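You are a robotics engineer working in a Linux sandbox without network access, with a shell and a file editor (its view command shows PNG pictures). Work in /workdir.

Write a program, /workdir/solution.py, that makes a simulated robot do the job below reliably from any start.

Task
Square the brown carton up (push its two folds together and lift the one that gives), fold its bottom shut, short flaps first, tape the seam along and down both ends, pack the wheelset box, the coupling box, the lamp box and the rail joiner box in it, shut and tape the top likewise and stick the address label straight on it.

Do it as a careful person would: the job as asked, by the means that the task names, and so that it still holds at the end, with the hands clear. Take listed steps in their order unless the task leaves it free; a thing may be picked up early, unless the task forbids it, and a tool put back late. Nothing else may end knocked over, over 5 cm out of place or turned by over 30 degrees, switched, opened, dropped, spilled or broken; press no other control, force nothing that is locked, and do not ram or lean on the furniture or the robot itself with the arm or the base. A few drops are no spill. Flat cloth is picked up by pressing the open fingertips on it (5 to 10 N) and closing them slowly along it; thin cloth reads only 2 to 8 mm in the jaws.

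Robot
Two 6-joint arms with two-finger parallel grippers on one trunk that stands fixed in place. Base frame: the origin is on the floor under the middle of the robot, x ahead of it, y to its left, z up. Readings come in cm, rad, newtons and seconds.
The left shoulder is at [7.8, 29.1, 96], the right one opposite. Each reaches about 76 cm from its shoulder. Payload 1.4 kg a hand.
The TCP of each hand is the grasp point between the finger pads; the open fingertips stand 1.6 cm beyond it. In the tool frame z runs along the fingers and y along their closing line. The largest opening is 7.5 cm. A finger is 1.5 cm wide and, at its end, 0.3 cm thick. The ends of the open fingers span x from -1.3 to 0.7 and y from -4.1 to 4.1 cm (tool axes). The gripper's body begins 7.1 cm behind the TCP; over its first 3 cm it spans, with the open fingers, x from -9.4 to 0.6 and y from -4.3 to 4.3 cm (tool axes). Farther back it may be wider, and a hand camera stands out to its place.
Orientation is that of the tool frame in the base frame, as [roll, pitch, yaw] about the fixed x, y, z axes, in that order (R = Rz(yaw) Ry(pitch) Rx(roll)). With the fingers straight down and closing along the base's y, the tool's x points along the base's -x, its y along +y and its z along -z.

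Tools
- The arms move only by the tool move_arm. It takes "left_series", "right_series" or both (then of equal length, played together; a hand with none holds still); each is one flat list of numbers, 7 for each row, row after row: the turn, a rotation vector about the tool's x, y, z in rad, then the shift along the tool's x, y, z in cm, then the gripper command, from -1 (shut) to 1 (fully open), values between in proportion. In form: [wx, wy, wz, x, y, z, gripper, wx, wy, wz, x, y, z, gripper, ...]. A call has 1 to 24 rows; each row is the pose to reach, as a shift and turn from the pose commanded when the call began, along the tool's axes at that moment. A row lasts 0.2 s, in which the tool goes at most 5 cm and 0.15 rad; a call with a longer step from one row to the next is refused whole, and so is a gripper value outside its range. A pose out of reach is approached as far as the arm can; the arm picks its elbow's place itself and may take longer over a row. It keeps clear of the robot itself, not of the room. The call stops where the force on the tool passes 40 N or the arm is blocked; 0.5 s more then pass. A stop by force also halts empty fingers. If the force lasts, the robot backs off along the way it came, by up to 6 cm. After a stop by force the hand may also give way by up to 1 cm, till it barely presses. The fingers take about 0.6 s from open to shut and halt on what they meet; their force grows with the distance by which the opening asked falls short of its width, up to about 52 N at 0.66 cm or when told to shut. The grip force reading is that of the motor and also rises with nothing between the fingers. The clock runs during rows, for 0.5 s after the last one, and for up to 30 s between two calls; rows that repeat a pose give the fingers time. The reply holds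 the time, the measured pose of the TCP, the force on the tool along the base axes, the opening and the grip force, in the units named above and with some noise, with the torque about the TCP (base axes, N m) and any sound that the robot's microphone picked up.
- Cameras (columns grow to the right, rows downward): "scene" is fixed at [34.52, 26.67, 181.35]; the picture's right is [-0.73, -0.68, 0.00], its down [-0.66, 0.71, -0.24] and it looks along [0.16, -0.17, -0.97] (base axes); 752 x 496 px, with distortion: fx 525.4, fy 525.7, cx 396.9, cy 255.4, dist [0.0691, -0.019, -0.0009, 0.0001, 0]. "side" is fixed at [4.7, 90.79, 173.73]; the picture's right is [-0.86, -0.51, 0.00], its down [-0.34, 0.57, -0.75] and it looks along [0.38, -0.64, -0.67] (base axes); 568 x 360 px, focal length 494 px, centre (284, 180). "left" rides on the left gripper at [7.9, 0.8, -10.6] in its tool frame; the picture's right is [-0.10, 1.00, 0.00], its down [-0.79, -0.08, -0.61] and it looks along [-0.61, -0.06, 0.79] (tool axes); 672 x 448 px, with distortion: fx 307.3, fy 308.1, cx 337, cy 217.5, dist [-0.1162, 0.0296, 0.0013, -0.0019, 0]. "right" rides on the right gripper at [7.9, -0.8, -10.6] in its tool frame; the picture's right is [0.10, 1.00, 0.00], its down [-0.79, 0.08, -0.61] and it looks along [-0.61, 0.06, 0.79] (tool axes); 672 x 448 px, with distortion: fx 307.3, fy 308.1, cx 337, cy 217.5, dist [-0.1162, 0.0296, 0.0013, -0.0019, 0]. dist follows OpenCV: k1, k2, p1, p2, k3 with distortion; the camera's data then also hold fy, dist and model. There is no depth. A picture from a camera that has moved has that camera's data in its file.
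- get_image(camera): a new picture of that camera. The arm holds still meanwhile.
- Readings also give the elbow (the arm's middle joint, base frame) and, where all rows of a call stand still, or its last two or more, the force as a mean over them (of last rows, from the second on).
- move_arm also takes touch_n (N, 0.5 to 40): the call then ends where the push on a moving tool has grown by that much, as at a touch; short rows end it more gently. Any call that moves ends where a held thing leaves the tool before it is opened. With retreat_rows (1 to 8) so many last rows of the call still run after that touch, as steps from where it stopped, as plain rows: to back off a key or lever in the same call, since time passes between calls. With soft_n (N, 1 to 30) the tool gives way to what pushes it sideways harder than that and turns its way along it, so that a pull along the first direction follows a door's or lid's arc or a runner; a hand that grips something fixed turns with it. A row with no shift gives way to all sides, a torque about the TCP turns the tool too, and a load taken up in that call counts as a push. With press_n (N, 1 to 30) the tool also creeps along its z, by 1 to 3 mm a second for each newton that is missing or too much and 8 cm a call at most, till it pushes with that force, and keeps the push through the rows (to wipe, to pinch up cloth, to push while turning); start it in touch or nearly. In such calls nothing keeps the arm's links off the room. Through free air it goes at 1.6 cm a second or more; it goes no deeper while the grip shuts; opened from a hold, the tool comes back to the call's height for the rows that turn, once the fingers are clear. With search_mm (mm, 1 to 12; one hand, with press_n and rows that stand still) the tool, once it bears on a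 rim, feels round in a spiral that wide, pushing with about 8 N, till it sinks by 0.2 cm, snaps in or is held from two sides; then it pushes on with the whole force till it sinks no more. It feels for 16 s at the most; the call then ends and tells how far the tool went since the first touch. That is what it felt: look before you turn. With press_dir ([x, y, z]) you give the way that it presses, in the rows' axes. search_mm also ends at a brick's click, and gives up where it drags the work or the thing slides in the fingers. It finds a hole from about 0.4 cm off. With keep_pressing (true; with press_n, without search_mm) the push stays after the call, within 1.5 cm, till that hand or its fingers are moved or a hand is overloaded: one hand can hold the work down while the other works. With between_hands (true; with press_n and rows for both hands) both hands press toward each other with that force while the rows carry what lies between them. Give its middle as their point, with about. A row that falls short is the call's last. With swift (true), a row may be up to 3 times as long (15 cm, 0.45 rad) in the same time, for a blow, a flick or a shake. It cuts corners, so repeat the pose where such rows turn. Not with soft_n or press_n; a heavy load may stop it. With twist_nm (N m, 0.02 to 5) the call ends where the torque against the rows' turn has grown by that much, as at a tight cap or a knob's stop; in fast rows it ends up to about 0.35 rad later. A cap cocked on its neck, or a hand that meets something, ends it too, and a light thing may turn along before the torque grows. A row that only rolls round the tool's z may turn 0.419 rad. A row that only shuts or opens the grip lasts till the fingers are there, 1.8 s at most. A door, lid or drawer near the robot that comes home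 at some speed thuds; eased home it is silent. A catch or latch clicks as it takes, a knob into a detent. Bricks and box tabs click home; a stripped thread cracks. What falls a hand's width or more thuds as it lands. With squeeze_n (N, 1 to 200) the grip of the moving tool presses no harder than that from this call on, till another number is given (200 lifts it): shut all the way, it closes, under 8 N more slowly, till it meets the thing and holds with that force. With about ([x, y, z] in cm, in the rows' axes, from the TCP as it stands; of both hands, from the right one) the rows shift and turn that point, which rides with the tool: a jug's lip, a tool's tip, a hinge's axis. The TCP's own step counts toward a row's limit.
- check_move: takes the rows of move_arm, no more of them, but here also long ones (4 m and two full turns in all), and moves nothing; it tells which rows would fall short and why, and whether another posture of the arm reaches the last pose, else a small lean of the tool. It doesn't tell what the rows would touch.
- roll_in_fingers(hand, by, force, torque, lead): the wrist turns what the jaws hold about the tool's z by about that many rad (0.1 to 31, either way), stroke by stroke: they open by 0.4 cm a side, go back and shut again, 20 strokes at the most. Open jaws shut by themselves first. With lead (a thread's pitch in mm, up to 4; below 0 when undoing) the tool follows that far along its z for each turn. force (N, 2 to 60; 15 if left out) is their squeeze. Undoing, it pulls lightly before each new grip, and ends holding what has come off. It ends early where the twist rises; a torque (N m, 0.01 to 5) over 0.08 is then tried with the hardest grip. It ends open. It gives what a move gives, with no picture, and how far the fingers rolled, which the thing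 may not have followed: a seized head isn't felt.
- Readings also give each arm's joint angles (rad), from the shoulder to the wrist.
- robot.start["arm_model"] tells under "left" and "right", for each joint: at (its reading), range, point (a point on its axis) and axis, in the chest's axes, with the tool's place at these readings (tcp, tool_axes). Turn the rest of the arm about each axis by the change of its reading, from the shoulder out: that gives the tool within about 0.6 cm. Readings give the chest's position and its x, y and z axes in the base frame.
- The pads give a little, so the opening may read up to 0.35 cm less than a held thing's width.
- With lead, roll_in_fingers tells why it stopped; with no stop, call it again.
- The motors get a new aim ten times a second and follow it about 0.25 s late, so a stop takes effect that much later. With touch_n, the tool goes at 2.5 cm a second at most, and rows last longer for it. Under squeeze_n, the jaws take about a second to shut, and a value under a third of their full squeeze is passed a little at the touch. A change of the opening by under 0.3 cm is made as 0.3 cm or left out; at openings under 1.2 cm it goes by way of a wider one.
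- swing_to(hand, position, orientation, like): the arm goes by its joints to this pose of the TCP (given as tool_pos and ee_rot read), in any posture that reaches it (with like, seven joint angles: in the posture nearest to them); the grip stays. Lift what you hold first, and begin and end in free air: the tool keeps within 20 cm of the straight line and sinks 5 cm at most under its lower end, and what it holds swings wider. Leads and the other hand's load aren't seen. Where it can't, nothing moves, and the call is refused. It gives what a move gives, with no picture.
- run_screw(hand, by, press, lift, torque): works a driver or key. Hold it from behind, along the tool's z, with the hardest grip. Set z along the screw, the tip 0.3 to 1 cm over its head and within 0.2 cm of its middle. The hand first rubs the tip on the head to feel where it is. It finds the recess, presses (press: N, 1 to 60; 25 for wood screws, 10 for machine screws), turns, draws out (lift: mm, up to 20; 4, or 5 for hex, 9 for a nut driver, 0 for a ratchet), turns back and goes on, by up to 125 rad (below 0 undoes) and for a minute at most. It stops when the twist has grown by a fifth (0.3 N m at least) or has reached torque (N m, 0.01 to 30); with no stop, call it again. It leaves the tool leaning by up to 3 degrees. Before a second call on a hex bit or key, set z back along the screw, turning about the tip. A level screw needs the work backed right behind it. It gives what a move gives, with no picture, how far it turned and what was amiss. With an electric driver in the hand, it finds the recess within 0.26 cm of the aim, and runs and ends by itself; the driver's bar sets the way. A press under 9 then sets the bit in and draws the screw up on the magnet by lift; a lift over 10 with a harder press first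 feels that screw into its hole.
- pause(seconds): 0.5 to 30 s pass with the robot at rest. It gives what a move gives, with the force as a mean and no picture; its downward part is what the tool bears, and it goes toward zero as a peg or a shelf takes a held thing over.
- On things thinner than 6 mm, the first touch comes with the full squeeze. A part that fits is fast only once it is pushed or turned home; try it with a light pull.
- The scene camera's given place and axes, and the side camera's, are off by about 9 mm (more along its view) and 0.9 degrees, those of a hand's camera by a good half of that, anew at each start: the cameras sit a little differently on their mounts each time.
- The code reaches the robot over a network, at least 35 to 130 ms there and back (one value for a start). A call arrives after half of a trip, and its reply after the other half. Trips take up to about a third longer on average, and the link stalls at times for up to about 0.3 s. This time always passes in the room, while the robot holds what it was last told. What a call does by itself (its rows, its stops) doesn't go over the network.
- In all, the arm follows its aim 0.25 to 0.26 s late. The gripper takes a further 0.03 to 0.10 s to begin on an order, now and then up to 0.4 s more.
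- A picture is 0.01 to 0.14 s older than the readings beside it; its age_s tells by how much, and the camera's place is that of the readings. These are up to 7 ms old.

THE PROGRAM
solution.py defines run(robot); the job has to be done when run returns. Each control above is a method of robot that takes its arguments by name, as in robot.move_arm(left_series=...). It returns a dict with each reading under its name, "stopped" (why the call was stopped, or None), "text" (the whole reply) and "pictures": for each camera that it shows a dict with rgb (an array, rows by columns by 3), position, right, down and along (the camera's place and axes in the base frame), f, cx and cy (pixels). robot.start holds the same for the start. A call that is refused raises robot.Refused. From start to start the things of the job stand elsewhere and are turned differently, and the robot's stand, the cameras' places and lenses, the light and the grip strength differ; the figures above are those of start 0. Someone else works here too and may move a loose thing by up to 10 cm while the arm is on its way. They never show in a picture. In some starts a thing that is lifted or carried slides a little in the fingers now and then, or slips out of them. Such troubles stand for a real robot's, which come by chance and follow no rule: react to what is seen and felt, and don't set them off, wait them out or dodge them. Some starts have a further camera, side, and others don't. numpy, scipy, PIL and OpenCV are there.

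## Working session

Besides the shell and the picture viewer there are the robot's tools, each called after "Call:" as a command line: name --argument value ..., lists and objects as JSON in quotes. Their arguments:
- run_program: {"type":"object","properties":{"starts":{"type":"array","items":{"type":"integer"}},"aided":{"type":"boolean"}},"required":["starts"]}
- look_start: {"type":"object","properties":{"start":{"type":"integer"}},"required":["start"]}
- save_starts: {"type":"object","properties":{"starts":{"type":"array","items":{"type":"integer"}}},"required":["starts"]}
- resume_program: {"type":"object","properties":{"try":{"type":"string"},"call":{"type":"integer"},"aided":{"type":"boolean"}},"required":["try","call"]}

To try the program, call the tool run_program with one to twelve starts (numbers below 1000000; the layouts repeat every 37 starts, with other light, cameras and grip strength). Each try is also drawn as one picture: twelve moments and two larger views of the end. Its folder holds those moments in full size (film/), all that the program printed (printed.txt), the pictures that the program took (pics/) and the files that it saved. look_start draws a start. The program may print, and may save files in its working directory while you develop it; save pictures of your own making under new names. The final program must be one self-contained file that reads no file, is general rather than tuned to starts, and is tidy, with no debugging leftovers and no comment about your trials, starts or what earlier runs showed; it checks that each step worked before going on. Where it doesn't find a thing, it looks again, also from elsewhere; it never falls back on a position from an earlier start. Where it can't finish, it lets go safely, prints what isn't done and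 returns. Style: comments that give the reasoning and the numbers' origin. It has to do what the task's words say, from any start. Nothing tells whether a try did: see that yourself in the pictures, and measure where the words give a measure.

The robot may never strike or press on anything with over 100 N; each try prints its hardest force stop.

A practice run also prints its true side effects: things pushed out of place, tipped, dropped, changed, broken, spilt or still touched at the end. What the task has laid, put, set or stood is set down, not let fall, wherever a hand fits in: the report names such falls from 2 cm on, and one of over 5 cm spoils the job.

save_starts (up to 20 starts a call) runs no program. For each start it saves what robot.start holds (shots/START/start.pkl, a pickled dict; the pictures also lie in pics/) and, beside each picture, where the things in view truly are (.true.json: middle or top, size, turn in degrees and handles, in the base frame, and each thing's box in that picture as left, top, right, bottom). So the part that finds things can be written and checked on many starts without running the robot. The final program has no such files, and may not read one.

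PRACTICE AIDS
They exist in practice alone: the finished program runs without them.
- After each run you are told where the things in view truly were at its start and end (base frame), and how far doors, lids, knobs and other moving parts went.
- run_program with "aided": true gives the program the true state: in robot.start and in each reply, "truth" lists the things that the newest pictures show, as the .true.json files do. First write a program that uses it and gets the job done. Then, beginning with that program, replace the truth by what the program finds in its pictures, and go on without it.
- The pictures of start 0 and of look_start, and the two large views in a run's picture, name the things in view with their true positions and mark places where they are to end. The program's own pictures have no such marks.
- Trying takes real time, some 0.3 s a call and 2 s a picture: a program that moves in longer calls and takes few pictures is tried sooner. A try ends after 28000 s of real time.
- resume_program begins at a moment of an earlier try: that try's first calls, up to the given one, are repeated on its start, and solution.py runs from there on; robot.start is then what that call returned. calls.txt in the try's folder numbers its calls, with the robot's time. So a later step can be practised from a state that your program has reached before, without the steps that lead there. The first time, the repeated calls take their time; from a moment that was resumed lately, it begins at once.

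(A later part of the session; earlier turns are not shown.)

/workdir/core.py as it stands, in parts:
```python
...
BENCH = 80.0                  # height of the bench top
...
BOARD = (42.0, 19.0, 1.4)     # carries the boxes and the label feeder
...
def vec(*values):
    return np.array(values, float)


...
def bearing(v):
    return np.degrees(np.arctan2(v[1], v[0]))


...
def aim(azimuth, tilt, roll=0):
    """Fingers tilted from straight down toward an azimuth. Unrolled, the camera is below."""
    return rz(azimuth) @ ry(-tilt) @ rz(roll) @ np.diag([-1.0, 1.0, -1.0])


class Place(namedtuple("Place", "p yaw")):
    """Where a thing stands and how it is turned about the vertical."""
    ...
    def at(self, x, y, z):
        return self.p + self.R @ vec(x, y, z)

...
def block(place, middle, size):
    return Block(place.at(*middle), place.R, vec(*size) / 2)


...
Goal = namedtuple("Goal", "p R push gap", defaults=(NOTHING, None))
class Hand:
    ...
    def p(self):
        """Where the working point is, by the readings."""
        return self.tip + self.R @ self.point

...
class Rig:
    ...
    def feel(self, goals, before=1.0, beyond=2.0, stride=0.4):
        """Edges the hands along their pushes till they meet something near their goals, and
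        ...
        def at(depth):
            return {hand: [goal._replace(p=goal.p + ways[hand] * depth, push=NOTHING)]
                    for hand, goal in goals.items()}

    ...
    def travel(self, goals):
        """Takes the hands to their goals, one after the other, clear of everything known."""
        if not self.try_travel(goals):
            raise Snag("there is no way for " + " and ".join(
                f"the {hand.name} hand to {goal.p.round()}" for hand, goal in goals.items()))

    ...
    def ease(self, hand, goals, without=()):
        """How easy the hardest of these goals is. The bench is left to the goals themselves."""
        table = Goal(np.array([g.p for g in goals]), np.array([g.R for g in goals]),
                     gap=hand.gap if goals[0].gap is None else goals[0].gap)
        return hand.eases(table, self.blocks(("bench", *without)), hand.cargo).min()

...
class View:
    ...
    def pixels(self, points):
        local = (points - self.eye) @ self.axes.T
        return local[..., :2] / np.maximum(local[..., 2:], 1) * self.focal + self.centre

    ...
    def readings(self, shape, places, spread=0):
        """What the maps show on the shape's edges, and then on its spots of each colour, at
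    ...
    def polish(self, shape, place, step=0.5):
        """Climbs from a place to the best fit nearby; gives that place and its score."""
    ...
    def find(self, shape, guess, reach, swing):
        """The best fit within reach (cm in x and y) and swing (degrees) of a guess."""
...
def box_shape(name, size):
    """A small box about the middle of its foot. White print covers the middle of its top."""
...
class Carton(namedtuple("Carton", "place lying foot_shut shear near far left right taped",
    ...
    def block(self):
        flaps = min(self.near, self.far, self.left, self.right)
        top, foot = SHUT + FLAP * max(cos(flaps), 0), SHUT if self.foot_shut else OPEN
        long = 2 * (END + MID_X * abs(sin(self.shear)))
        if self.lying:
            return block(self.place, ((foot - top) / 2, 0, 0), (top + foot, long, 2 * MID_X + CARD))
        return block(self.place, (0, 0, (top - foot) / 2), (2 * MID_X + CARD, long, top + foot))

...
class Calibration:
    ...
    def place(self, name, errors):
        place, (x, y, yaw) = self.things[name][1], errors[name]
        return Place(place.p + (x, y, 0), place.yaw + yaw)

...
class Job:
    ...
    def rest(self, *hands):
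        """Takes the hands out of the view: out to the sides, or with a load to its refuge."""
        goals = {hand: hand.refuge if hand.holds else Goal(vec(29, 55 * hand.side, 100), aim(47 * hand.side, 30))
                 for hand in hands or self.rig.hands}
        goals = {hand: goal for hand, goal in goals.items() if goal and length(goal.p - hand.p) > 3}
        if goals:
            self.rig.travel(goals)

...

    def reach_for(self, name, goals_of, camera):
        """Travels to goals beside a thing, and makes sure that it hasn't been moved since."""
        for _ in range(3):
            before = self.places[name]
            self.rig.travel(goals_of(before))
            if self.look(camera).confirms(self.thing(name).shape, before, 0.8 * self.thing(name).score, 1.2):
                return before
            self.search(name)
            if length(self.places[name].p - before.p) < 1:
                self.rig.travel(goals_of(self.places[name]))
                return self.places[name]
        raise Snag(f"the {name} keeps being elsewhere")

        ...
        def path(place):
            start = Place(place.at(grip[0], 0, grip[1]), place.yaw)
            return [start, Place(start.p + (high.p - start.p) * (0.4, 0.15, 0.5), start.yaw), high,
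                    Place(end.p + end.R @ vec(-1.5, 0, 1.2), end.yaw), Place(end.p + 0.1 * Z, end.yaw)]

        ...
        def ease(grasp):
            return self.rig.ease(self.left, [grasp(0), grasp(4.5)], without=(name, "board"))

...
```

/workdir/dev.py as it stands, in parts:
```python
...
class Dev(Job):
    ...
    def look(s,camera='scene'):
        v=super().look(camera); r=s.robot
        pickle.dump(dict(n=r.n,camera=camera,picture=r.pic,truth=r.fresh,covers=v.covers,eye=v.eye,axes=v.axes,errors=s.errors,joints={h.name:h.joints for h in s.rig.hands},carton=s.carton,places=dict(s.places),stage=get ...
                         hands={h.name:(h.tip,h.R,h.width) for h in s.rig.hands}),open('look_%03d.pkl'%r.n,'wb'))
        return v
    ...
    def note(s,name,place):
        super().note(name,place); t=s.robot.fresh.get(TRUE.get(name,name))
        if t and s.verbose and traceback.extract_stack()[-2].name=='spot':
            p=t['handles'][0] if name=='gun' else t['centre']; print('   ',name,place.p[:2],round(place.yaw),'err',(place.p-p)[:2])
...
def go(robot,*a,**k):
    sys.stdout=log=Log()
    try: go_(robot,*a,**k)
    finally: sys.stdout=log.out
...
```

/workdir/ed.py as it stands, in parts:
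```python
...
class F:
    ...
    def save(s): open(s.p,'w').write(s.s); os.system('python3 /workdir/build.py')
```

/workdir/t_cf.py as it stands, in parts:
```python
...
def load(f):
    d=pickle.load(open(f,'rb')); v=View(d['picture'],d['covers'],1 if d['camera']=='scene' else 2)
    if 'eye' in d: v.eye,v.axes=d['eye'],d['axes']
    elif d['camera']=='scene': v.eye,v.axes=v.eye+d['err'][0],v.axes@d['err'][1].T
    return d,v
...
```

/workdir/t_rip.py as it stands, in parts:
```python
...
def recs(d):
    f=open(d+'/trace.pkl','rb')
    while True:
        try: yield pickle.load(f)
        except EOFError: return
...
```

```bash
cd /workdir; cat t_rol.py | head -20; cat > t_db.py <<'E'
import sys,pickle; from dev import *
f=open(sys.argv[1]+'/trace.pkl','rb'); a,b=int(sys.argv[2]),int(sys.argv[3])
while True:
    try: r=pickle.load(f)
    except EOFError: break
    if not a<=r['n']<=b: continue
    h=r['hands']['r']; g=h['goal']
    if g is None: continue
    z=h['R'][:,2]
    T=r['T'].get(sys.argv[4])
    print(r['n'],r['by'],'p',h['p'],'goal',g.p,'push',g.push,'F',h['F'],'az %.0f tilt %.0f'%(bearing(z),np.degrees(np.arccos(-z[2]))),'x',h['R'][:,0].round(2),T and T['centre'])
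E
python3 t_db.py runs/094_start3 477 499 "coupling box"; echo; python3 t_db.py runs/094_start3 407 441 "wheelset box"
```

```text
"where the roller truly was, against the true seam"
import sys,glob; from dev import *
def recs(d):
    f=open(d+'/trace.pkl','rb')
    while True:
        try: yield pickle.load(f)
        except EOFError: return
if __name__=='__main__':
 for d in sorted(sum([glob.glob('runs/'+a+'*') for a in sys.argv[1:]],[])):
    out=[]
    for r in recs(d):
        by=r['by'].split(':')[0]; h=r['hands']['l']; c=r['carton']
        if by not in('tack','lay_strip','down_left_end') or h['goal'] is None or length(h['goal'].push)<5: continue
        t=true_carton(r['T'],c); g=r['T'].get('red tape gun')
        if not t: continue
        P=t[0].place; s='%s%d(%.1f'%(by[0],r['heard'].get('rip',0),P.local(h['p'])[0])
        if g:
            a,b=P.local(vec(*g['handles'][0])),P.local(vec(*g['centre'])); s+=' T%.1f'%(a+(b-a)*2.4)[0]
        out.append(s+')')
    print(d[5:],*out)
478 try_travel:557 p [ 72.5 -10.9  87.2] goal [ 72.6 -10.9  87.1] push [0. 0. 0.] F [-4.6 -0.6  0.3] az 16 tilt 52 x [-0.3  1.   0. ] [72.7, -11.5, 82.6]
480 feel:532 p [ 72.6 -10.8  85.2] goal [ 72.6 -10.9  85.1] push [0. 0. 0.] F [-2.  -0.1  0.8] az 16 tilt 52 x [-0.3  1.   0. ] [72.7, -11.5, 82.6]
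481 feel:536 p [ 72.6 -10.8  84.9] goal [ 72.6 -10.9  84.7] push [0. 0. 0.] F [-1.4 -0.7  0.2] az 16 tilt 52 x [-0.3  1.   0. ] [72.7, -11.5, 82.6]
482 feel:536 p [ 72.6 -10.8  84.5] goal [ 72.6 -10.9  84.3] push [0. 0. 0.] F [ 0.5 -0.6  0. ] az 16 tilt 52 x [-0.3  1.   0. ] [72.7, -11.5, 82.6]
483 feel:536 p [ 72.6 -10.8  84.2] goal [ 72.6 -10.9  83.9] push [0. 0. 0.] F [-0.3  0.5  0. ] az 16 tilt 52 x [-0.3  1.   0. ] [72.7, -11.5, 82.6]
484 feel:536 p [ 72.7 -10.8  84. ] goal [ 72.6 -10.9  83.5] push [0. 0. 0.] F [0.1 0.9 0.9] az 16 tilt 53 x [-0.3  1.   0. ] [72.7, -11.5, 82.6]
485 feel:539 p [ 72.6 -10.9  83.9] goal [ 72.6 -10.9  83.9] push [ 0.  0. -4.] F [ 0.5 -0.3  5.3] az 16 tilt 53 x [-0.3  1.  -0. ] [72.7, -11.5, 82.6]
486 draw_box:2523 p [ 70.6 -16.5  87.9] goal [ 70.6 -16.5  87.9] push [0. 0. 0.] F [ 0.8 -0.5 -0.4] az 12 tilt 52 x [-0.2  1.  -0. ] [72.7, -11.5, 82.6]
487 try_travel:557 p [ 29.3 -55.1 100.1] goal [ 29. -55. 100.] push [0. 0. 0.] F [ 1.6 -1.1  0.3] az -46 tilt 30 x [-0.6  0.6 -0.5] [72.7, -11.5, 82.6]
489 try_travel:557 p [ 72.5 -10.9  87.3] goal [ 72.6 -11.   87.1] push [0. 0. 0.] F [-3.8 -0.6  0.4] az 16 tilt 52 x [-0.3  1.  -0. ] [72.7, -11.5, 82.6]
491 feel:532 p [ 72.6 -10.9  85.2] goal [ 72.6 -11.   85.1] push [0. 0. 0.] F [-4.5 -0.8  0.3] az 16 tilt 52 x [-0.3  1.  -0. ] [72.7, -11.5, 82.6]
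492 feel:536 p [ 72.6 -10.9  84.8] goal [ 72.6 -11.   84.7] push [0. 0. 0.] F [-3.6 -0.9  0. ] az 16 tilt 52 x [-0.3  1.  -0. ] [72.7, -11.5, 82.6]
493 feel:536 p [ 72.6 -10.9  84.6] goal [ 72.6 -11.   84.3] push [0. 0. 0.] F [2.7 0.9 0.1] az 16 tilt 52 x [-0.3  1.  -0. ] [72.7, -11.5, 82.6]
494 feel:536 p [ 72.6 -10.9  84.1] goal [ 72.6 -11.   83.9] push [0. 0. 0.] F [-1.5  0.   0.5] az 16 tilt 52 x [-0.3  1.  -0. ] [72.7, -11.5, 82.6]
495 feel:536 p [ 72.8 -10.9  84. ] goal [ 72.6 -11.   83.5] push [0. 0. 0.] F [-4.  -0.2  2.3] az 16 tilt 53 x [-0.3  1.  -0. ] [72.7, -11.5, 82.6]
496 feel:539 p [ 72.6 -10.9  83.8] goal [ 72.6 -11.   83.9] push [ 0.  0. -4.] F [2.5 1.  4. ] az 16 tilt 52 x [-0.3  1.  -0. ] [72.7, -11.5, 82.6]
497 draw_box:2523 p [ 69.6 -19.4  87.9] goal [ 69.6 -19.4  87.9] push [0. 0. 0.] F [-0.4 -0.8 -0.4] az 9 tilt 52 x [-0.2  1.  -0. ] [72.7, -11.5, 82.6]
498 try_travel:557 p [ 29.2 -55.1  99.9] goal [ 29. -55. 100.] push [0. 0. 0.] F [ 1.7 -0.5  0.7] az -47 tilt 30 x [-0.6  0.6 -0.5] [72.7, -11.5, 82.6]

409 try_travel:557 p [ 74.9 -17.7  88.2] goal [ 75.1 -17.8  88.1] push [0. 0. 0.] F [-3.9 -1.2 -0.8] az -2 tilt 58 x [ 0.  1. -0.] [75.1, -18.3, 83.1]
411 feel:532 p [ 75.1 -17.6  86.3] goal [ 75.1 -17.8  86.1] push [0. 0. 0.] F [-0.8  0.   1. ] az -2 tilt 58 x [ 0.  1. -0.] [75.1, -18.3, 83.1]
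412 feel:536 p [ 75.1 -17.7  85.8] goal [ 75.1 -17.8  85.7] push [0. 0. 0.] F [-0.3 -1.2  0.2] az -2 tilt 58 x [ 0.  1. -0.] [75.1, -18.3, 83.1]
413 feel:536 p [ 75.1 -17.7  85.4] goal [ 75.1 -17.8  85.3] push [0. 0. 0.] F [-2.6 -0.4 -0.3] az -2 tilt 58 x [ 0.  1. -0.] [75.1, -18.3, 83.1]
414 feel:536 p [ 75.1 -17.7  85.2] goal [ 75.1 -17.8  84.9] push [0. 0. 0.] F [2.7 0.5 0.3] az -2 tilt 58 x [0. 1. 0.] [75.1, -18.3, 83.1]
415 feel:536 p [ 75.2 -17.7  85. ] goal [ 75.1 -17.8  84.5] push [0. 0. 0.] F [0.2 0.7 1.1] az -2 tilt 59 x [0. 1. 0.] [75.1, -18.3, 83.1]
416 feel:539 p [ 75.1 -17.7  84.9] goal [ 75.1 -17.8  84.8] push [ 0.  0. -4.] F [3.3 0.6 4.4] az -2 tilt 58 x [0. 1. 0.] [75.1, -18.3, 83.1]
417 draw_box:2523 p [ 69.2 -18.8  88.8] goal [ 69.2 -18.9  88.8] push [0. 0. 0.] F [-0.6  0.3 -0.7] az -2 tilt 58 x [ 0.  1. -0.] [74.4, -18.4, 83.1]
418 try_travel:557 p [ 29.1 -55.2 100. ] goal [ 29. -55. 100.] push [0. 0. 0.] F [ 0.7 -1.2  0. ] az -47 tilt 30 x [-0.6  0.6 -0.5] [74.4, -18.4, 83.1]
420 try_travel:557 p [ 74.4 -18.4  88.2] goal [ 74.6 -18.6  88.1] push [0. 0. 0.] F [-1.6 -0.2  0.6] az 10 tilt 58 x [ 0.2 -1.  -0. ] [74.4, -18.4, 83.1]
422 feel:532 p [ 74.5 -18.4  86.4] goal [ 74.6 -18.6  86.1] push [0. 0. 0.] F [ 1.1  0.  -0.2] az 10 tilt 58 x [ 0.2 -1.  -0. ] [74.4, -18.4, 83.1]
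423 feel:536 p [ 74.5 -18.4  85.8] goal [ 74.6 -18.6  85.7] push [0. 0. 0.] F [-1.2 -0.6  0.2] az 10 tilt 58 x [ 0.2 -1.  -0. ] [74.4, -18.4, 83.1]
424 feel:536 p [ 74.5 -18.5  85.5] goal [ 74.6 -18.6  85.3] push [0. 0. 0.] F [-1.1  0.6  0. ] az 10 tilt 58 x [ 0.2 -1.  -0. ] [74.4, -18.4, 83.1]
425 feel:536 p [ 74.5 -18.4  85.2] goal [ 74.6 -18.6  84.9] push [0. 0. 0.] F [-1.1  0.4  0. ] az 10 tilt 58 x [ 0.2 -1.  -0. ] [74.4, -18.4, 83.1]
426 feel:536 p [ 74.7 -18.4  85.1] goal [ 74.6 -18.6  84.5] push [0. 0. 0.] F [0.4 0.5 1.6] az 10 tilt 59 x [ 0.2 -1.  -0. ] [74.5, -18.4, 83.1]
427 feel:539 p [ 74.6 -18.4  84.8] goal [ 74.6 -18.6  84.8] push [ 0.  0. -4.] F [-4.1 -0.2  6.9] az 10 tilt 58 x [ 0.2 -1.  -0. ] [74.5, -18.4, 83.1]
428 draw_box:2523 p [ 71.6 -19.   88.8] goal [ 71.6 -19.1  88.8] push [0. 0. 0.] F [ 0.4 -0.1 -1.3] az 10 tilt 58 x [ 0.2 -1.  -0. ] [73.3, -18.7, 83.1]
429 try_travel:557 p [ 29.  -55.1  99.9] goal [ 29. -55. 100.] push [0. 0. 0.] F [-0.7  1.1 -0.5] az -47 tilt 30 x [-0.6  0.6 -0.5] [73.3, -18.7, 83.1]
431 try_travel:557 p [ 73.1 -18.2  88.3] goal [ 73.2 -18.2  88.1] push [0. 0. 0.] F [-2.6  0.2  0.1] az 10 tilt 52 x [-0.2  1.  -0. ] [73.3, -18.7, 83.1]
433 feel:532 p [ 73.1 -18.1  86.3] goal [ 73.2 -18.2  86.1] push [0. 0. 0.] F [-2.4 -0.8  0.3] az 10 tilt 52 x [-0.2  1.  -0. ] [73.3, -18.7, 83.1]
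434 feel:536 p [ 73.2 -18.1  85.9] goal [ 73.2 -18.2  85.7] push [0. 0. 0.] F [-1.  -0.5  0.2] az 10 tilt 52 x [-0.2  1.  -0. ] [73.3, -18.7, 83.1]
435 feel:536 p [ 73.2 -18.1  85.6] goal [ 73.2 -18.2  85.3] push [0. 0. 0.] F [-0.2 -0.1 -0.6] az 10 tilt 52 x [-0.2  1.   0. ] [73.3, -18.7, 83.1]
436 feel:536 p [ 73.2 -18.1  85.1] goal [ 73.2 -18.2  84.9] push [0. 0. 0.] F [-0.3  0.5  0.9] az 10 tilt 52 x [-0.2  1.  -0. ] [73.3, -18.7, 83.1]
437 feel:536 p [ 73.3 -18.   84.9] goal [ 73.2 -18.2  84.5] push [0. 0. 0.] F [-3.9  0.   0.6] az 10 tilt 53 x [-0.2  1.   0. ] [73.3, -18.7, 83.1]
438 feel:539 p [ 73.2 -18.1  84.8] goal [ 73.2 -18.2  84.7] push [ 0.  0. -4.] F [-0.9 -0.4  5.4] az 10 tilt 52 x [-0.2  1.  -0. ] [73.3, -18.7, 83.1]
439 draw_box:2523 p [ 70.3 -17.7  88.6] goal [ 70.2 -17.7  88.7] push [0. 0. 0.] F [-0.3  0.7  0.5] az 11 tilt 52 x [-0.2  1.   0. ] [73.2, -18.7, 83.1]
440 try_travel:557 p [ 29.2 -55.1 100.2] goal [ 29. -55. 100.] push [0. 0. 0.] F [-0.2 -1.7  0.7] az -46 tilt 30 x [-0.6  0.6 -0.5] [73.2, -18.7, 83.1]
```

```bash
cd /workdir; grep -h "## drew" runs/094_start9/log.txt; python3 t_db.py runs/094_start9 380 560 "coupling box" | grep -B1 "draw_box" | cut -c1-170; cat ckl.py; cat > x9.py <<'E'
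from dev import *
class Exp(Dev):
    def pack(s,name):
        rig,hand=s.rig,s.right; name='lamp box'; long,wide,high=s.sizes[name]
        s.rest(); s.look()
        def true():
            s.look(); t=s.robot.T[name]; return Place(vec(*t['centre'][:2],BENCH+BOARD[2]),t['yaw'])
        sg=-1
        for tilt,roll,force in ((35,-90,4),(45,-90,4),(52,-90,4),(52,-90,9),(52,-60,4),(52,-40,4),(58,-50,4),(58,-90,9),(45,-20,4),(64,-60,4),(52,60,4),(52,-120,4),(52,-90,2)):
            box=true(); s.note(name,box)
            def on_top(place,up=0,f=0):
                R=aim(bearing(place.p-hand.arm.turret),tilt,roll)
                return Goal(place.at(0,0,high+.3+up)-0.0*R[:,0],R,-f*Z,0)
            end=box._replace(p=box.p+vec(0,3*sg,0))
            e=rig.ease(hand,[on_top(box),on_top(end)],without=(name,'board'))
            if e<0: print('## skip',tilt,roll,'ease %.1f'%e); continue
            try:
                rig.travel({hand:on_top(box,3)})
                lower=rig.feel({hand:on_top(box,f=force)})
                rig.go(hand,*[on_top(end,up-lower,f) for up,f in((0,force),(0,0),(4,0))],step=.7)
            except Snag as e: print('## snag',e); continue
            now=true(); d=now.p-box.p
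            print('## tilt',tilt,'roll',roll,'F',force,'lower %.2f'%lower,'moved',d[:2],'of',3*sg,'turned %.0f'%(now.yaw-box.yaw))
            sg=-1 if now.p[1]>-20 else 1
        raise SystemError('done')
    def give_up(s): pass
E
cat > solution.py <<'E'
import sys; sys.path.insert(0,'/workdir')
import dev, x9
def run(robot): dev.go(robot, x9.Exp)
E
grep -n "^47[5-9]" runs/094_start3/calls.txt | cut -c1-150; python3 -c "
import pickle
d=pickle.load(open('runs/094_start3/look_476.pkl','rb')); print(d['truth']['lamp box'], d['places'])"
```

```text
## drew 321 coupling box [ 70.6 -15.9] -11 -> [ 68.6 -20.8] -17 ease -0.1
## drew 335 coupling box [ 68.6 -20.8] -17 -> [ 67.1 -22.3] -17 ease 0.3
## drew 418 rail joiner box [ 60.8 -13.7] -15 -> [ 58.6 -13.8] -16 ease 0.4
415 feel:539 p [ 60.4 -13.4  84. ] goal [ 60.6 -13.4  84.2] push [ 0.  0. -4.] F [-2.7  1.1  3.9] az 41 tilt 25 x [-0.7  0.8  0. ] [47.4, 19.9, 81.9]
416 draw_box:2523 p [ 57.7 -14.   88.1] goal [ 57.6 -14.   88.2] push [0. 0. 0.] F [-1.2 -0.9  0.2] az 41 tilt 25 x [-0.7  0.8  0. ] [47.4, 19.9, 81.9]
"load the checkpoint of a try at a step"
import os,glob,re; from dev import *
def ck(run,k):
    n=int(re.search(r'\[%d\] call (\d+)'%k,open(f'runs/{run}/log.txt').read())[1]); t=float(re.search(r'\[%d\] call \d+ t(\d+)'%k,open(f'runs/{run}/log.txt').read())[1])
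    for f in sorted(glob.glob('ck/*.pkl'),key=os.path.getmtime)[::-1]:
        if abs(float(f[3:].split('_')[0])*5-t)<1:
            k0,n0,d=pickle.load(open(f,'rb'))
            if (k0,n0)==(k,n): j=Job.__new__(Job); j.__dict__.update(d); return j
475:475 1104.2 s get_image
476:476 1105.9 s get_image
477:477 1108.4 s pause
478:478 1113.3 s move_arm
479:479 1113.4 s get_image
{'name': 'lamp box', 'centre': [59.9, -17.9, 82.8], 'size': [7.2, 3.6, 2.8], 'yaw': 163.0, 'tilt': 0, 'foot_top_z': [81.4, 84.2]} {'board': Place(p=array([ 60.81617153, -12.7443567 ,  81.4       ]), yaw=np.float64(-15.284265857741941)), 'label': Place(p=array([50.15208602, -9.86365562, 88.9       ]), yaw=np.float64(164.7212960702519)), 'wheelset box': Place(p=array([50.67889344, 34.52484022, 80.7       ]), yaw=np.float64(71.78397347579366)), 'coupling box': Place(p=array([ 72.68028867, -11.18855741,  81.4       ]), yaw=np.float64(-13.354182281391106)), 'lamp box': Place(p=array([ 60.19989569, -17.665445  ,  81.4       ]), yaw=np.float64(-18.1556504001493)), 'rail joiner box': Place(p=array([63.04717643, -8.5641907 , 81.4       ]), yaw=np.float64(-17.560722204312345)), 'flat carton': Place(p=array([47.08600244, 32.25657025, 80.        ]), yaw=np.float64(0.71992689453988)), 'gun': Place(p=array([44.94786243, 55.02628514, 80.        ]), yaw=108)}
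```

Call:
resume_program --try "094_start3" --call 477 --aided true

```text
start 3: the program ran to its end; ended at 1192 s after 83 calls; force stops 0; side effects: none; picture: runs/095_start3/film.png
truly, at the start (base frame, cm): brown carton middle [44.9, 33.0, 80.2], turned -79.0 degrees; wheelset box middle [70.1, -20.5, 83.1], turned 165.0 degrees; brown carton inside top [41.0, 32.2, 87.6], turned -79.0 degrees; coupling box middle [72.7, -11.5, 82.6], turned 167.0 degrees; lamp box middle [60.2, -17.8, 82.8], turned 163.0 degrees; rail joiner box middle [62.9, -8.8, 82.7], turned 163.0 degrees; address label middle [50.1, -10.1, 88.9], turned 75.0 degrees; label feeder middle [47.6, -9.4, 85.1], turned 75.0 degrees; brown carton back bottom flap middle [39.6, 17.1, 81.1], turned to 0.0 degrees (shut 90.0, open 0.0); brown carton front bottom flap middle [36.8, 31.3, 80.2], turned to 0.0 degrees (shut 90.0, open 0.0); spares board middle [60.8, -13.0, 80.7], turned 75.0 degrees; brown carton left bottom flap middle [36.5, 34.6, 80.8], turned to 0.0 degrees (shut 90.0, open 0.0); brown carton back wall middle [47.7, 18.7, 81.1], turned to 178.0 degrees (shut 90.0, open 0.0); brown carton left wall middle [44.2, 36.2, 80.8], turned to 2.0 degrees (shut 90.0, open 0.0); brown carton back top flap middle [55.8, 20.4, 81.1], turned to 0.0 degrees (shut 90.0, open 0.0); brown carton front top flap middle [53.0, 34.6, 80.2], turned to 0.0 degrees (shut 90.0, open 0.0)
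truly, at the end (base frame, cm): brown carton middle [52.9, 27.9, 84.7], turned -105.0 degrees; wheelset box middle [50.5, 34.4, 82.4], turned 74.0 degrees; brown carton inside top [45.7, 29.8, 80.8], turned -105.0 degrees; coupling box middle [72.7, -11.5, 82.6], turned 167.0 degrees; lamp box middle [60.4, -20.3, 82.8], turned 161.0 degrees; rail joiner box middle [62.9, -8.8, 82.7], turned 163.0 degrees; address label middle [50.1, -10.1, 88.9], turned 75.0 degrees; spares board middle [60.8, -13.0, 80.7], turned 75.0 degrees; label feeder middle [47.6, -9.4, 85.1], turned 75.0 degrees; red tape gun middle [40.8, 63.4, 82.9], turned 108.0 degrees; brown carton left top flap middle [48.6, 40.1, 92.6], turned to 0.0 degrees (shut 90.0, open 0.0); brown carton back top flap middle [38.6, 31.8, 93.0], turned to 1.0 degrees (shut 90.0, open 0.0); brown carton left wall middle [48.6, 40.1, 84.7], turned to 89.9 degrees (shut 90.0, open 0.0); brown carton back wall middle [38.6, 31.8, 84.7], turned to 90.1 degrees (shut 90.0, open 0.0); brown carton left bottom flap middle [47.6, 36.6, 80.5], turned to 89.8 degrees (shut 90.0, open 0.0); brown carton back bottom flap middle [42.1, 30.8, 80.2], turned to 90.0 degrees (shut 90.0, open 0.0)
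truly, parts that move: brown carton back bottom flap turns from 90 (shut) to 0 (open) degrees: 0 at the start, -0.2 to 90.3 on the way, 90 at the end; brown carton front bottom flap turns from 90 (shut) to 0 (open) degrees: 0 at the start, -0.1 to 90.3 on the way, 90.1 at the end; brown carton left bottom flap turns from 90 (shut) to 0 (open) degrees: 0 at the start, -1.6 to 136.6 on the way, 89.8 at the end; brown carton back wall turns from 90 (shut) to 0 (open) degrees: 178 at the start, 45 to 178 on the way, 90.1 at the end; brown carton left wall turns from 90 (shut) to 0 (open) degrees: 2 at the start, 2 to 135 on the way, 89.9 at the end; brown carton back top flap turns from 90 (shut) to 0 (open) degrees: 0 at the start, 0 to 1.8 on the way, 1 at the end; brown carton front top flap turns from 90 (shut) to 0 (open) degrees: 0 at the start, -0.1 to 1.5 on the way, 0.3 at the end; brown carton left top flap turns from 90 (shut) to 0 (open) degrees: 0 at the start, 0 to 0 on the way, 0 at the end
[9] ## tilt 35 roll -90 F 4 lower 0.59 moved [ 0.1 -2.1] of -3 turned -1
[9] ## tilt 45 roll -90 F 4 lower 0.48 moved [0.4 1.4] of 3 turned 0
[9] ## tilt 52 roll -90 F 4 lower 0.41 moved [0. 0.] of -3 turned 0
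[9] ## tilt 52 roll -90 F 9 lower 0.46 moved [-0.1  0. ] of -3 turned 0
[9] ## skip 52 -60 ease -0.8
[9] ## skip 52 -40 ease -1.3
[9] ## skip 58 -50 ease -1.8
[9] ## skip 58 -90 ease -0.2
[9] ## tilt 45 roll -20 F 4 lower 0.04 moved [ 0.1 -1.7] of -3 turned -1
[9] ## skip 64 -60 ease -1.6
[9] ## skip 52 60 ease -0.2
[9] ## tilt 52 roll -120 F 4 lower 0.19 moved [0. 0.] of 3 turned 0
[9] ## tilt 52 roll -90 F 2 lower 0.29 moved [0. 0.] of 3 turned 0
[9] FAILED at call 557 SystemError('done') ['attempt:1387', 'pack:25']
[9] end call 560 t 1191.2 real 147 s
```

```bash
cd /workdir; cat > t_mv.py <<'E'
"t_mv.py RUN names... : the calls at which a thing truly moved"
import sys; from t_rol import *
last={}
for r in recs('runs/'+sys.argv[1]):
    for n in sys.argv[2:]:
        t=r['T'].get(n)
        if not t: continue
        k=np.r_[t['centre'],t['yaw']/10]
        if n in last and np.abs(k-last[n]).max()>.25:
            print(r['n'],r['by'],n,t['centre'],t['yaw'],t['tilt'],*[f"{a}:{h['p']} w{h['w']:.1f}" for a,h in r['hands'].items() if h['goal'] is not None])
        last[n]=k
E
python3 t_mv.py 094_start3 "lamp box" | cut -c1-160; for s in 11 33; do echo; python3 t_mv.py 094_start$s "coupling box" | cut -c1-170; awk '/pack the coupling/,/pack the lamp/' runs/094_start$s/log.txt | cut -c1-150; done
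```

```text
417 draw_box:2523 lamp box [59.9, -17.9, 82.8] 163.0 0 r:[ 69.2 -18.8  88.8] w0.0
486 draw_box:2523 lamp box [59.7, -18.2, 82.8] 161.0 0 r:[ 70.6 -16.5  87.9] w0.0
497 draw_box:2523 lamp box [58.7, -19.7, 82.8] 150.0 0 r:[ 69.6 -19.4  87.9] w0.0

392 grasp_box:2434 coupling box [44.9, -27.4, 82.6] 1.0 0 r:[ 44.8 -27.5  82.5] w4.1
393 grasp_box:2444 coupling box [44.6, -27.4, 86.9] 1.0 0 r:[ 44.6 -27.5  86.8] w4.1
394 try_travel:557 coupling box [39.5, 3.4, 84.7] 25.0 0 r:[39.5  3.  84.7] w4.1
395 feel:532 coupling box [39.6, 3.2, 81.9] 25.0 0 r:[39.6  2.9 81.9] w4.1
396 feel:536 coupling box [39.7, 3.2, 81.4] 25.0 0 r:[39.6  2.9 81.5] w4.1
409 grasp_box:2444 coupling box [39.8, 3.3, 85.5] 25.0 0 l:[38.7  2.7 85.8] w4.1
410 try_travel:557 coupling box [44.8, 20.1, 100.1] 78.0 18 l:[ 44.7  19.  100.2] w4.1
412 put_in:2549 coupling box [46.3, 20.0, 85.0] 79.0 17 l:[46.1 18.8 85. ] w4.1
413 feel:532 coupling box [46.4, 20.0, 83.5] 79.0 17 l:[46.1 18.7 83.6] w4.1
414 feel:536 coupling box [46.4, 20.0, 83.2] 79.0 17 l:[46.1 18.7 83.2] w4.1
415 feel:536 coupling box [46.3, 19.8, 82.9] 79.0 17 l:[46.1 18.5 82.9] w4.1
416 feel:536 coupling box [46.2, 19.4, 82.7] 79.0 17 l:[46.  18.1 82.7] w4.1
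417 feel:536 coupling box [46.2, 19.1, 82.6] 79.0 17 l:[45.9 17.9 82.6] w4.1
418 feel:539 coupling box [46.1, 19.4, 82.7] 79.0 17 l:[45.9 18.3 82.6] w4.1
419 set_box_down:2451 coupling box [46.3, 19.4, 81.9] 80.0 0 l:[45.9 18.3 82.6] w5.4
515 carry:2040 coupling box [45.8, 8.3, 81.9] 71.0 0 l:[49.7 24.5 84.7] w0.0 r:[41.4  3.8 84.9] w0.0
560 roll:2232 coupling box [45.5, 8.6, 81.9] 69.0 0 r:[43.6  6.3 89.8] w0.3
570 grip_card:2125 coupling box [45.7, 8.4, 81.9] 68.0 0 r:[35.1 10.3 94.5] w0.3
[9] call 388 t874 pack the coupling box
    coupling box [39.7  3.2] 24 err [ 0.  -0.1]
    coupling box [53.4 24.1] 74 err [7.1 4.7]
    423 true [44.4 25.3 84.7] -13 s0 n1 f0 l0 rnan tilt 0 | err [ 0.1 -0.1] 1
Once more, since the coupling box is not in the carton.
   snag at call 423
    429 true [44.4 25.3 84.7] -13 s0 n1 f0 l0 rnan tilt 0 | err [-0.1 -0.2] 1 s-0 n+1 f-0 l-2 r+nan
    coupling box [46.6 19.5] 80 err [0.3 0.1]
[10] call 433 t953 pack the lamp box

344 grasp_box:2444 coupling box [45.0, -17.1, 86.9] 2.0 0 r:[ 45.4 -17.2  87. ] w4.1
345 try_travel:557 coupling box [39.6, 2.9, 84.6] 25.0 0 r:[40.1  3.  84.9] w4.1
346 feel:532 coupling box [39.6, 2.9, 81.8] 25.0 0 r:[40.   3.  82.1] w4.1
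347 feel:536 coupling box [39.6, 3.0, 81.4] 25.0 0 r:[40.1  3.  81.7] w4.1
360 grasp_box:2444 coupling box [39.7, 3.1, 85.4] 24.0 0 l:[38.6  2.5 85.7] w4.1
361 try_travel:557 coupling box [44.5, 20.4, 100.0] 73.0 18 l:[ 44.3  19.4 100.1] w4.1
363 put_in:2549 coupling box [46.1, 20.0, 84.9] 73.0 17 l:[45.8 19.1 85. ] w4.1
364 feel:532 coupling box [46.2, 20.0, 83.5] 73.0 17 l:[45.8 19.  83.5] w4.1
365 feel:536 coupling box [46.2, 20.0, 83.0] 73.0 17 l:[45.8 19.  83. ] w4.1
366 feel:536 coupling box [46.1, 20.0, 82.7] 73.0 17 l:[45.8 19.  82.7] w4.1
370 set_box_down:2451 coupling box [46.4, 19.9, 81.9] 75.0 0 l:[45.7 19.  82.3] w5.4
570 feel:536 coupling box [46.5, 20.4, 81.9] 75.0 0 l:[48.4 36.5 84.4] w0.0 r:[42.5 15.3 85.1] w0.0
573 carry:2040 coupling box [46.2, 8.5, 81.9] 68.0 0 l:[49.7 24.1 84.3] w0.0 r:[41.6  3.9 85.1] w0.0
630 roll:2232 coupling box [46.1, 8.8, 81.9] 67.0 0 r:[36.7  9.3 94.3] w0.3
[9] call 339 t782 pack the coupling box
    coupling box [39.9  3. ] 24 err [0.3 0. ]
    coupling box [30.7  3.6] -7 err [-15.7 -16.3]
    374 true [44.5 25.4 84.7] -16 s0 n0 f1 l0 rnan tilt 0 | err [0.1 0.3] -1
Once more, since the coupling box is not in the carton.
   snag at call 374
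    380 true [44.5 25.4 84.7] -16 s0 n0 f1 l0 rnan tilt 0 | err [0.2 0.4] 0 s-0 n-2 f-1 l+0 r+nan
    coupling box [30.1 -4.3] 5 err [-16.3 -24.2]
    coupling box [30.  -4.3] 5 err [-16.4 -24.2]
Once more, since the fingers missed the coupling box.
   snag at call 394
    401 true [44.5 25.4 84.7] -16 s0 n0 f1 l0 rnan tilt 0 | err [0.2 0.4] 1 s-0 n-2 f+1 l+0 r+nan
    coupling box [30.1 -4.4] 5 err [-16.3 -24.3]
    coupling box [19.   9.7] 92 err [-27.4 -10.2]
Once more, since there is no way for the left hand to [19. 11. 86.].
   snag at call 411
    417 true [44.5 25.4 84.7] -16 s0 n0 f1 l0 rnan tilt 0 | err [0.2 0.4] 1 s-0 n-2 f+1 l+0 r+nan
    coupling box [28.9 -0.9] 111 err [-17.5 -20.8]
    coupling box [19.1 11.4] 93 err [-27.3  -8.5]
Once more, since there is no way for the left hand to [19. 13. 86.].
   snag at call 431
    437 true [44.5 25.4 84.7] -16 s0 n0 f1 l0 rnan tilt 0 | err [0.2 0.4] 1 s-0 n-2 f+1 l+0 r+nan
    coupling box [29.  -1.6] 112 err [-17.4 -21.5]
    coupling box [19.1 11.3] 93 err [-27.3  -8.6]
Once more, since there is no way for the left hand to [19. 13. 86.].
   snag at call 451
    457 true [44.5 25.4 84.7] -16 s0 n0 f1 l0 rnan tilt 0 | err [0.2 0.4] 1 s-0 n-2 f+1 l+0 r+nan
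    coupling box [30.2 -4.3] 6 err [-16.2 -24.2]
    coupling box [18.8  6.9] -1 err [-27.6 -13. ]
    coupling box [20.  3.] 121 err [-26.4 -16.9]
    coupling box [30.7  3.7] 174 err [-15.7 -16.2]
Once more, since the coupling box keeps being elsewhere.
   snag at call 480
    486 true [44.5 25.4 84.7] -16 s0 n0 f1 l0 rnan tilt 0 | err [0.2 0.4] 1 s-0 n-2 f+1 l+0 r+nan
    coupling box [42.9 16.3] 233 err [-3.5 -3.6]
[10] call 490 t1129 pack the lamp box
```

```bash
cd /workdir; cat t_cf.py | head -30; ls runs/094_start33/look_3[67]* runs/094_start11/look_4[12]*; cat > t_pb.py <<'E'
import sys,pickle; from dev import *; from PIL import Image
ims=[]
for f in sys.argv[1:]:
    d=pickle.load(open(f,'rb')); ims.append(d['picture']['rgb'])
Image.fromarray(np.hstack(ims)).save('v/m.png')
E
python3 t_pb.py runs/094_start33/look_373.pkl runs/094_start11/look_422.pkl
```

```text
"carton fits on saved looks: t_cf.py glob..."
import sys,glob,pickle; from dev import *
from PIL import Image,ImageDraw
def load(f):
    d=pickle.load(open(f,'rb')); v=View(d['picture'],d['covers'],1 if d['camera']=='scene' else 2)
    if 'eye' in d: v.eye,v.axes=d['eye'],d['axes']
    elif d['camera']=='scene': v.eye,v.axes=v.eye+d['err'][0],v.axes@d['err'][1].T
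    return d,v
def draw(v,cs,out='v/m.png',k=3,crop=None):
    im=Image.fromarray(v.rgb).resize((v.rgb.shape[1]*k,v.rgb.shape[0]*k),Image.LANCZOS); D=ImageDraw.Draw(im); U=[]
    for (sh,pl),col in zip(cs,('red','lime','cyan')):
        p=np.vstack(sh.points); p=p[~hidden(p,pl.local(v.eye),sh.blocks)]
        for u in (v.pixels(p@pl.R.T+pl.p)+.5)*k: D.ellipse([*(u-1),*(u+1)],fill=col); U.append(u)
    U=np.array(U); im=im.crop([*(U.min(0)-60),*(U.max(0)+60)])
    if out: im.save(out)
    return im
if __name__=='__main__':
  d,v=load('runs/073_start31/look_215.pkl'); c=d['carton']; t=true_carton(d['truth'],c)[0]
  for taped in (False,True):
    c=c._replace(taped=taped); f,s=c.fit(v,(),3,10); print(taped,brief(f),s,v.polish(c.shape(),t.place))
  draw(v,[(c.shape(),f.place),(c.shape(),t.place)])
runs/094_start11/look_411.pkl
runs/094_start11/look_422.pkl
runs/094_start11/look_423.pkl
runs/094_start11/look_429.pkl
runs/094_start33/look_362.pkl
runs/094_start33/look_373.pkl
runs/094_start33/look_374.pkl
```

View /workdir/v/m.png

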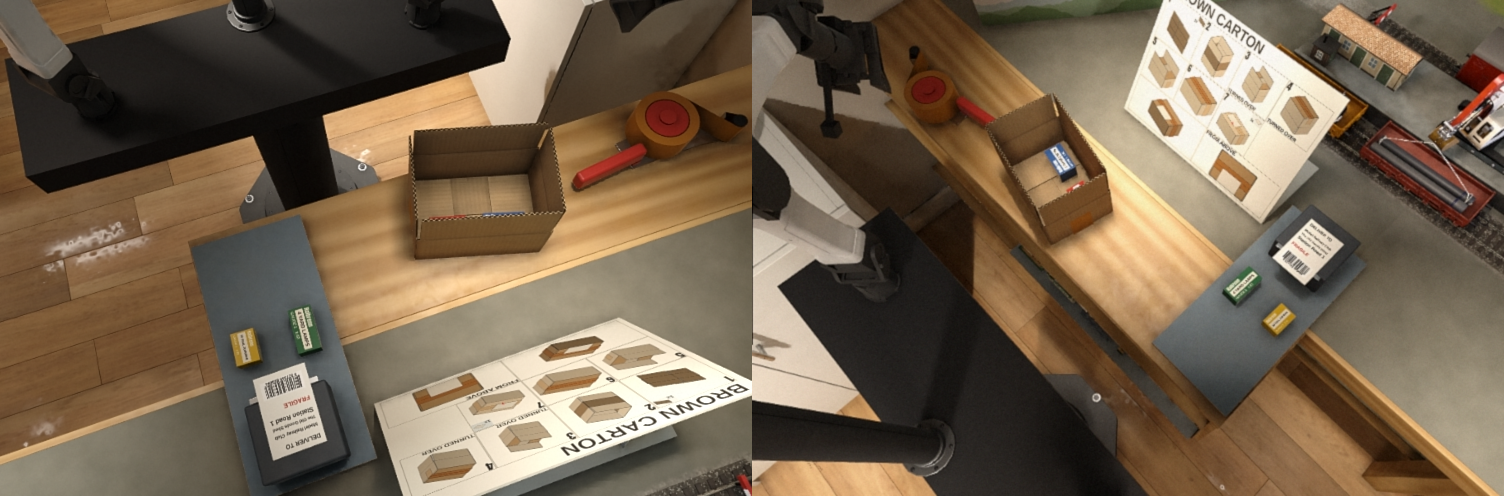

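```bash
cd /workdir; cat > t_bs.py <<'E'
import sys,glob; from t_cf import *
def parts(v,sh,pl):
    return [float(((a*c).sum(-1)/(c.sum()+.15*(~c).sum()+1e-6))[0]) for a,c in v.readings(sh,np.array([[*pl.p,pl.yaw]]))]
rows=[]
for f in sorted(glob.glob('runs/094_*/look_*.pkl')):
    d=pickle.load(open(f,'rb'))
    if d['by'] not in('search','reach_for') or not d['stage'].startswith('pack'): continue
    name=d['stage'][9:]; t=d['truth'].get(name)
    if not t: print(f,d['camera'],name,'not in truth'); continue
    if '094_start3/' in f and d['n']>480: continue
    d,v=load(f); size=BOXES[name][1]; sh=box_shape(name,size)
    pl=Place(vec(*t['centre'])-Z*size[2]/2,t['yaw']); p,s=v.polish(sh,pl); e,c=parts(v,sh,p)
    inside=abs(pl.p[2]-80.7)<.2
    rows.append((name,d['camera']!='scene',inside,e,c,s,f))
    if d['camera']=='scene' and d['by']=='search' and inside:
        v.covers+=[block(pl,(0,0,size[2]/2),vec(*size)+1.5)]
        q,s2=v.find(sh,pl,22,90); print('false',f[9:],name,q.p[:2],'%.2f'%s2,np.round(parts(v,sh,q),2).tolist(),'| true %.2f %.2f'%(e,c))
import itertools
for k,g in itertools.groupby(sorted(rows),key=lambda r:r[:3]):
    g=list(g); print(k,len(g),'edge',np.round(np.percentile([r[3] for r in g],[0,20,50]),2).tolist(),'tint',np.round(np.percentile([r[4] for r in g],[0,20,50]),2).tolist(),'score',np.round(np.percentile([r[5] for r in g],[0,20,50]),2).tolist())
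E
time python3 t_bs.py
```

```text
false start11/look_386.pkl wheelset box [53.4 25.4] 0.42 [0.42, 0.0] | true 0.56 0.36
false start11/look_422.pkl coupling box [48.9 28.8] 0.47 [0.47, 0.0] | true 0.18 0.12
false start11/look_430.pkl coupling box [53.2 23.8] 0.44 [0.41, 0.06] | true 0.19 0.13
false start11/look_467.pkl lamp box [48.6 29.4] 0.54 [0.53, 0.02] | true 0.54 0.18
false start11/look_503.pkl rail joiner box [42.2 27.6] 0.52 [0.41, 0.22] | true 0.17 0.12
false start2/look_365.pkl wheelset box [52.7 17.7] 0.39 [0.39, 0.0] | true 0.50 0.32
false start2/look_400.pkl coupling box [50.2 28.7] 0.45 [0.45, 0.0] | true 0.47 0.22
false start2/look_436.pkl lamp box [50.  29.1] 0.51 [0.5, 0.02] | true 0.51 0.15
false start2/look_473.pkl rail joiner box [42.1 24.6] 0.45 [0.38, 0.14] | true 0.45 0.10
false start23/look_314.pkl wheelset box [45.3 38.3] 0.33 [0.33, 0.0] | true 0.53 0.15
false start23/look_349.pkl coupling box [49.7 29.2] 0.47 [0.47, 0.0] | true 0.52 0.24
false start23/look_385.pkl lamp box [49.3 29. ] 0.51 [0.51, 0.0] | true 0.53 0.05
false start23/look_422.pkl rail joiner box [43.7 29.1] 0.50 [0.49, 0.01] | true 0.53 0.09
false start26/look_337.pkl wheelset box [50.4 31.5] 0.24 [0.22, 0.0] | true 0.53 0.42
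false start26/look_373.pkl coupling box [49.5 28.6] 0.47 [0.47, 0.0] | true 0.51 0.13
false start26/look_410.pkl lamp box [49.4 29. ] 0.53 [0.51, 0.03] | true 0.49 0.24
false start26/look_450.pkl rail joiner box [38.7 19.9] 0.48 [0.36, 0.24] | true 0.53 0.03
false start27/look_309.pkl wheelset box [52.5 18.1] 0.36 [0.36, 0.0] | true 0.52 0.30
false start27/look_343.pkl coupling box [49.3 28.4] 0.46 [0.46, 0.0] | true 0.52 0.26
false start27/look_379.pkl lamp box [49.  28.8] 0.53 [0.52, 0.02] | true 0.53 0.15
false start27/look_416.pkl rail joiner box [43.3 29. ] 0.49 [0.49, 0.01] | true 0.49 0.27
false start3/look_475.pkl wheelset box [71.9 15.8] 0.37 [0.37, 0.0] | true 0.56 0.39
false start33/look_334.pkl wheelset box [30.1  6.9] 0.39 [0.39, 0.0] | true 0.19 0.01
false start33/look_373.pkl coupling box [46.3 39.2] 0.35 [0.34, 0.03] | true 0.19 0.12
false start33/look_381.pkl coupling box [31.2 -2.2] 0.40 [0.35, 0.09] | true 0.18 0.11
false start33/look_388.pkl coupling box [46.3 39.2] 0.35 [0.33, 0.03] | true 0.17 0.12
false start33/look_402.pkl coupling box [46.3 39.2] 0.34 [0.33, 0.02] | true 0.18 0.12
false start33/look_409.pkl coupling box [46.3 39.2] 0.35 [0.34, 0.02] | true 0.17 0.12
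false start33/look_418.pkl coupling box [46.3 39.2] 0.35 [0.33, 0.03] | true 0.16 0.11
false start33/look_429.pkl coupling box [46.3 39.2] 0.35 [0.34, 0.03] | true 0.18 0.11
false start33/look_438.pkl coupling box [46.4 39.2] 0.35 [0.33, 0.03] | true 0.18 0.12
false start33/look_449.pkl coupling box [46.3 39.2] 0.34 [0.33, 0.02] | true 0.18 0.12
false start33/look_458.pkl coupling box [46.3 39.2] 0.35 [0.33, 0.03] | true 0.17 0.12
false start33/look_464.pkl coupling box [31.3 -2.3] 0.39 [0.35, 0.09] | true 0.16 0.12
false start33/look_472.pkl coupling box [31.1 -2.3] 0.39 [0.35, 0.08] | true 0.19 0.12
false start33/look_480.pkl coupling box [31.2 -2.3] 0.37 [0.27, 0.07] | true 0.17 0.12
false start33/look_487.pkl coupling box [32.2 -2.2] 0.38 [0.33, 0.11] | true 0.18 0.12
false start33/look_524.pkl lamp box [34.4 21.2] 0.36 [0.35, 0.0] | true 0.50 0.26
false start33/look_560.pkl rail joiner box [43.3 24.7] 0.41 [0.25, 0.31] | true 0.47 0.69
false start4/look_315.pkl wheelset box [54.6 18.9] 0.35 [0.35, 0.0] | true 0.56 0.39
false start4/look_348.pkl coupling box [52.3 29.5] 0.49 [0.49, 0.0] | true 0.47 0.31
false start4/look_384.pkl lamp box [51.9 29.1] 0.52 [0.51, 0.02] | true 0.55 0.23
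false start4/look_419.pkl rail joiner box [43.2 31.2] 0.46 [0.33, 0.27] | true 0.45 0.39
false start9/look_309.pkl wheelset box [71.7 12.5] 0.37 [0.37, 0.0] | true 0.46 0.21
false start9/look_370.pkl coupling box [50.3 27.8] 0.39 [0.39, 0.0] | true 0.52 0.35
false start9/look_405.pkl lamp box [50.1 28.5] 0.50 [0.49, 0.01] | true 0.51 0.06
false start9/look_452.pkl rail joiner box [42.2 24.5] 0.45 [0.35, 0.2] | true 0.51 0.28
('coupling box', False, np.False_) 14 edge [0.0, 0.5, 0.51] tint [0.0, 0.32, 0.49] score [0.0, 0.61, 0.74]
('coupling box', False, np.True_) 22 edge [0.16, 0.17, 0.18] tint [0.11, 0.12, 0.12] score [0.22, 0.23, 0.24]
('coupling box', True, np.False_) 16 edge [0.38, 0.54, 0.55] tint [0.35, 0.54, 0.64] score [0.56, 0.81, 0.87]
('coupling box', True, np.True_) 20 edge [0.0, 0.0, 0.15] tint [0.0, 0.0, 0.06] score [0.0, 0.0, 0.18]
('lamp box', False, np.False_) 8 edge [0.49, 0.5, 0.52] tint [0.01, 0.05, 0.11] score [0.53, 0.54, 0.57]
('lamp box', False, np.True_) 8 edge [0.49, 0.51, 0.52] tint [0.05, 0.09, 0.17] score [0.54, 0.57, 0.61]
('lamp box', True, np.False_) 16 edge [0.53, 0.55, 0.57] tint [0.17, 0.21, 0.27] score [0.64, 0.67, 0.71]
('rail joiner box', False, np.False_) 11 edge [0.48, 0.49, 0.5] tint [0.17, 0.44, 0.57] score [0.58, 0.7, 0.77]
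('rail joiner box', False, np.True_) 8 edge [0.17, 0.45, 0.48] tint [0.03, 0.09, 0.2] score [0.24, 0.52, 0.6]
('rail joiner box', True, np.False_) 17 edge [0.24, 0.53, 0.56] tint [0.26, 0.52, 0.6] score [0.37, 0.79, 0.86]
('wheelset box', False, np.False_) 17 edge [0.25, 0.49, 0.51] tint [0.02, 0.2, 0.39] score [0.41, 0.6, 0.72]
('wheelset box', False, np.True_) 9 edge [0.19, 0.48, 0.53] tint [0.01, 0.19, 0.32] score [0.19, 0.59, 0.67]
('wheelset box', True, np.False_) 19 edge [0.49, 0.52, 0.55] tint [0.09, 0.34, 0.45] score [0.54, 0.75, 0.79]
('wheelset box', True, np.True_) 1 edge [0.33, 0.33, 0.33] tint [0.32, 0.32, 0.32] score [0.49, 0.49, 0.49]
real	1m11.631s
user	1m10.082s
sys	0m2.189s
```

```bash
cd /workdir; cat > t_bc.py <<'E'
import sys,glob; from t_cf import *
rows=[]
for f in sorted(glob.glob('runs/094_*/look_*.pkl'))[::1]:
    d=pickle.load(open(f,'rb'))
    if d['by']!='search' or d['stage']!='pack the rail joiner box' or d['camera']!='scene': continue
    d,v=load(f); ims=[]
    for name in BOXES:
        t=d['truth'].get(name)
        u=v.pixels(vec(*t['centre'])).astype(int) if t else np.array([30,30])
        ims.append(cv2.resize(v.rgb[u[1]-25:u[1]+25,u[0]-25:u[0]+25],(150,150),interpolation=cv2.INTER_CUBIC))
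    rows.append(np.vstack(ims))
Image.fromarray(np.hstack(rows[:12])).save('v/m.png'); print(len(rows))
E
python3 t_bc.py
```

```text
18
```

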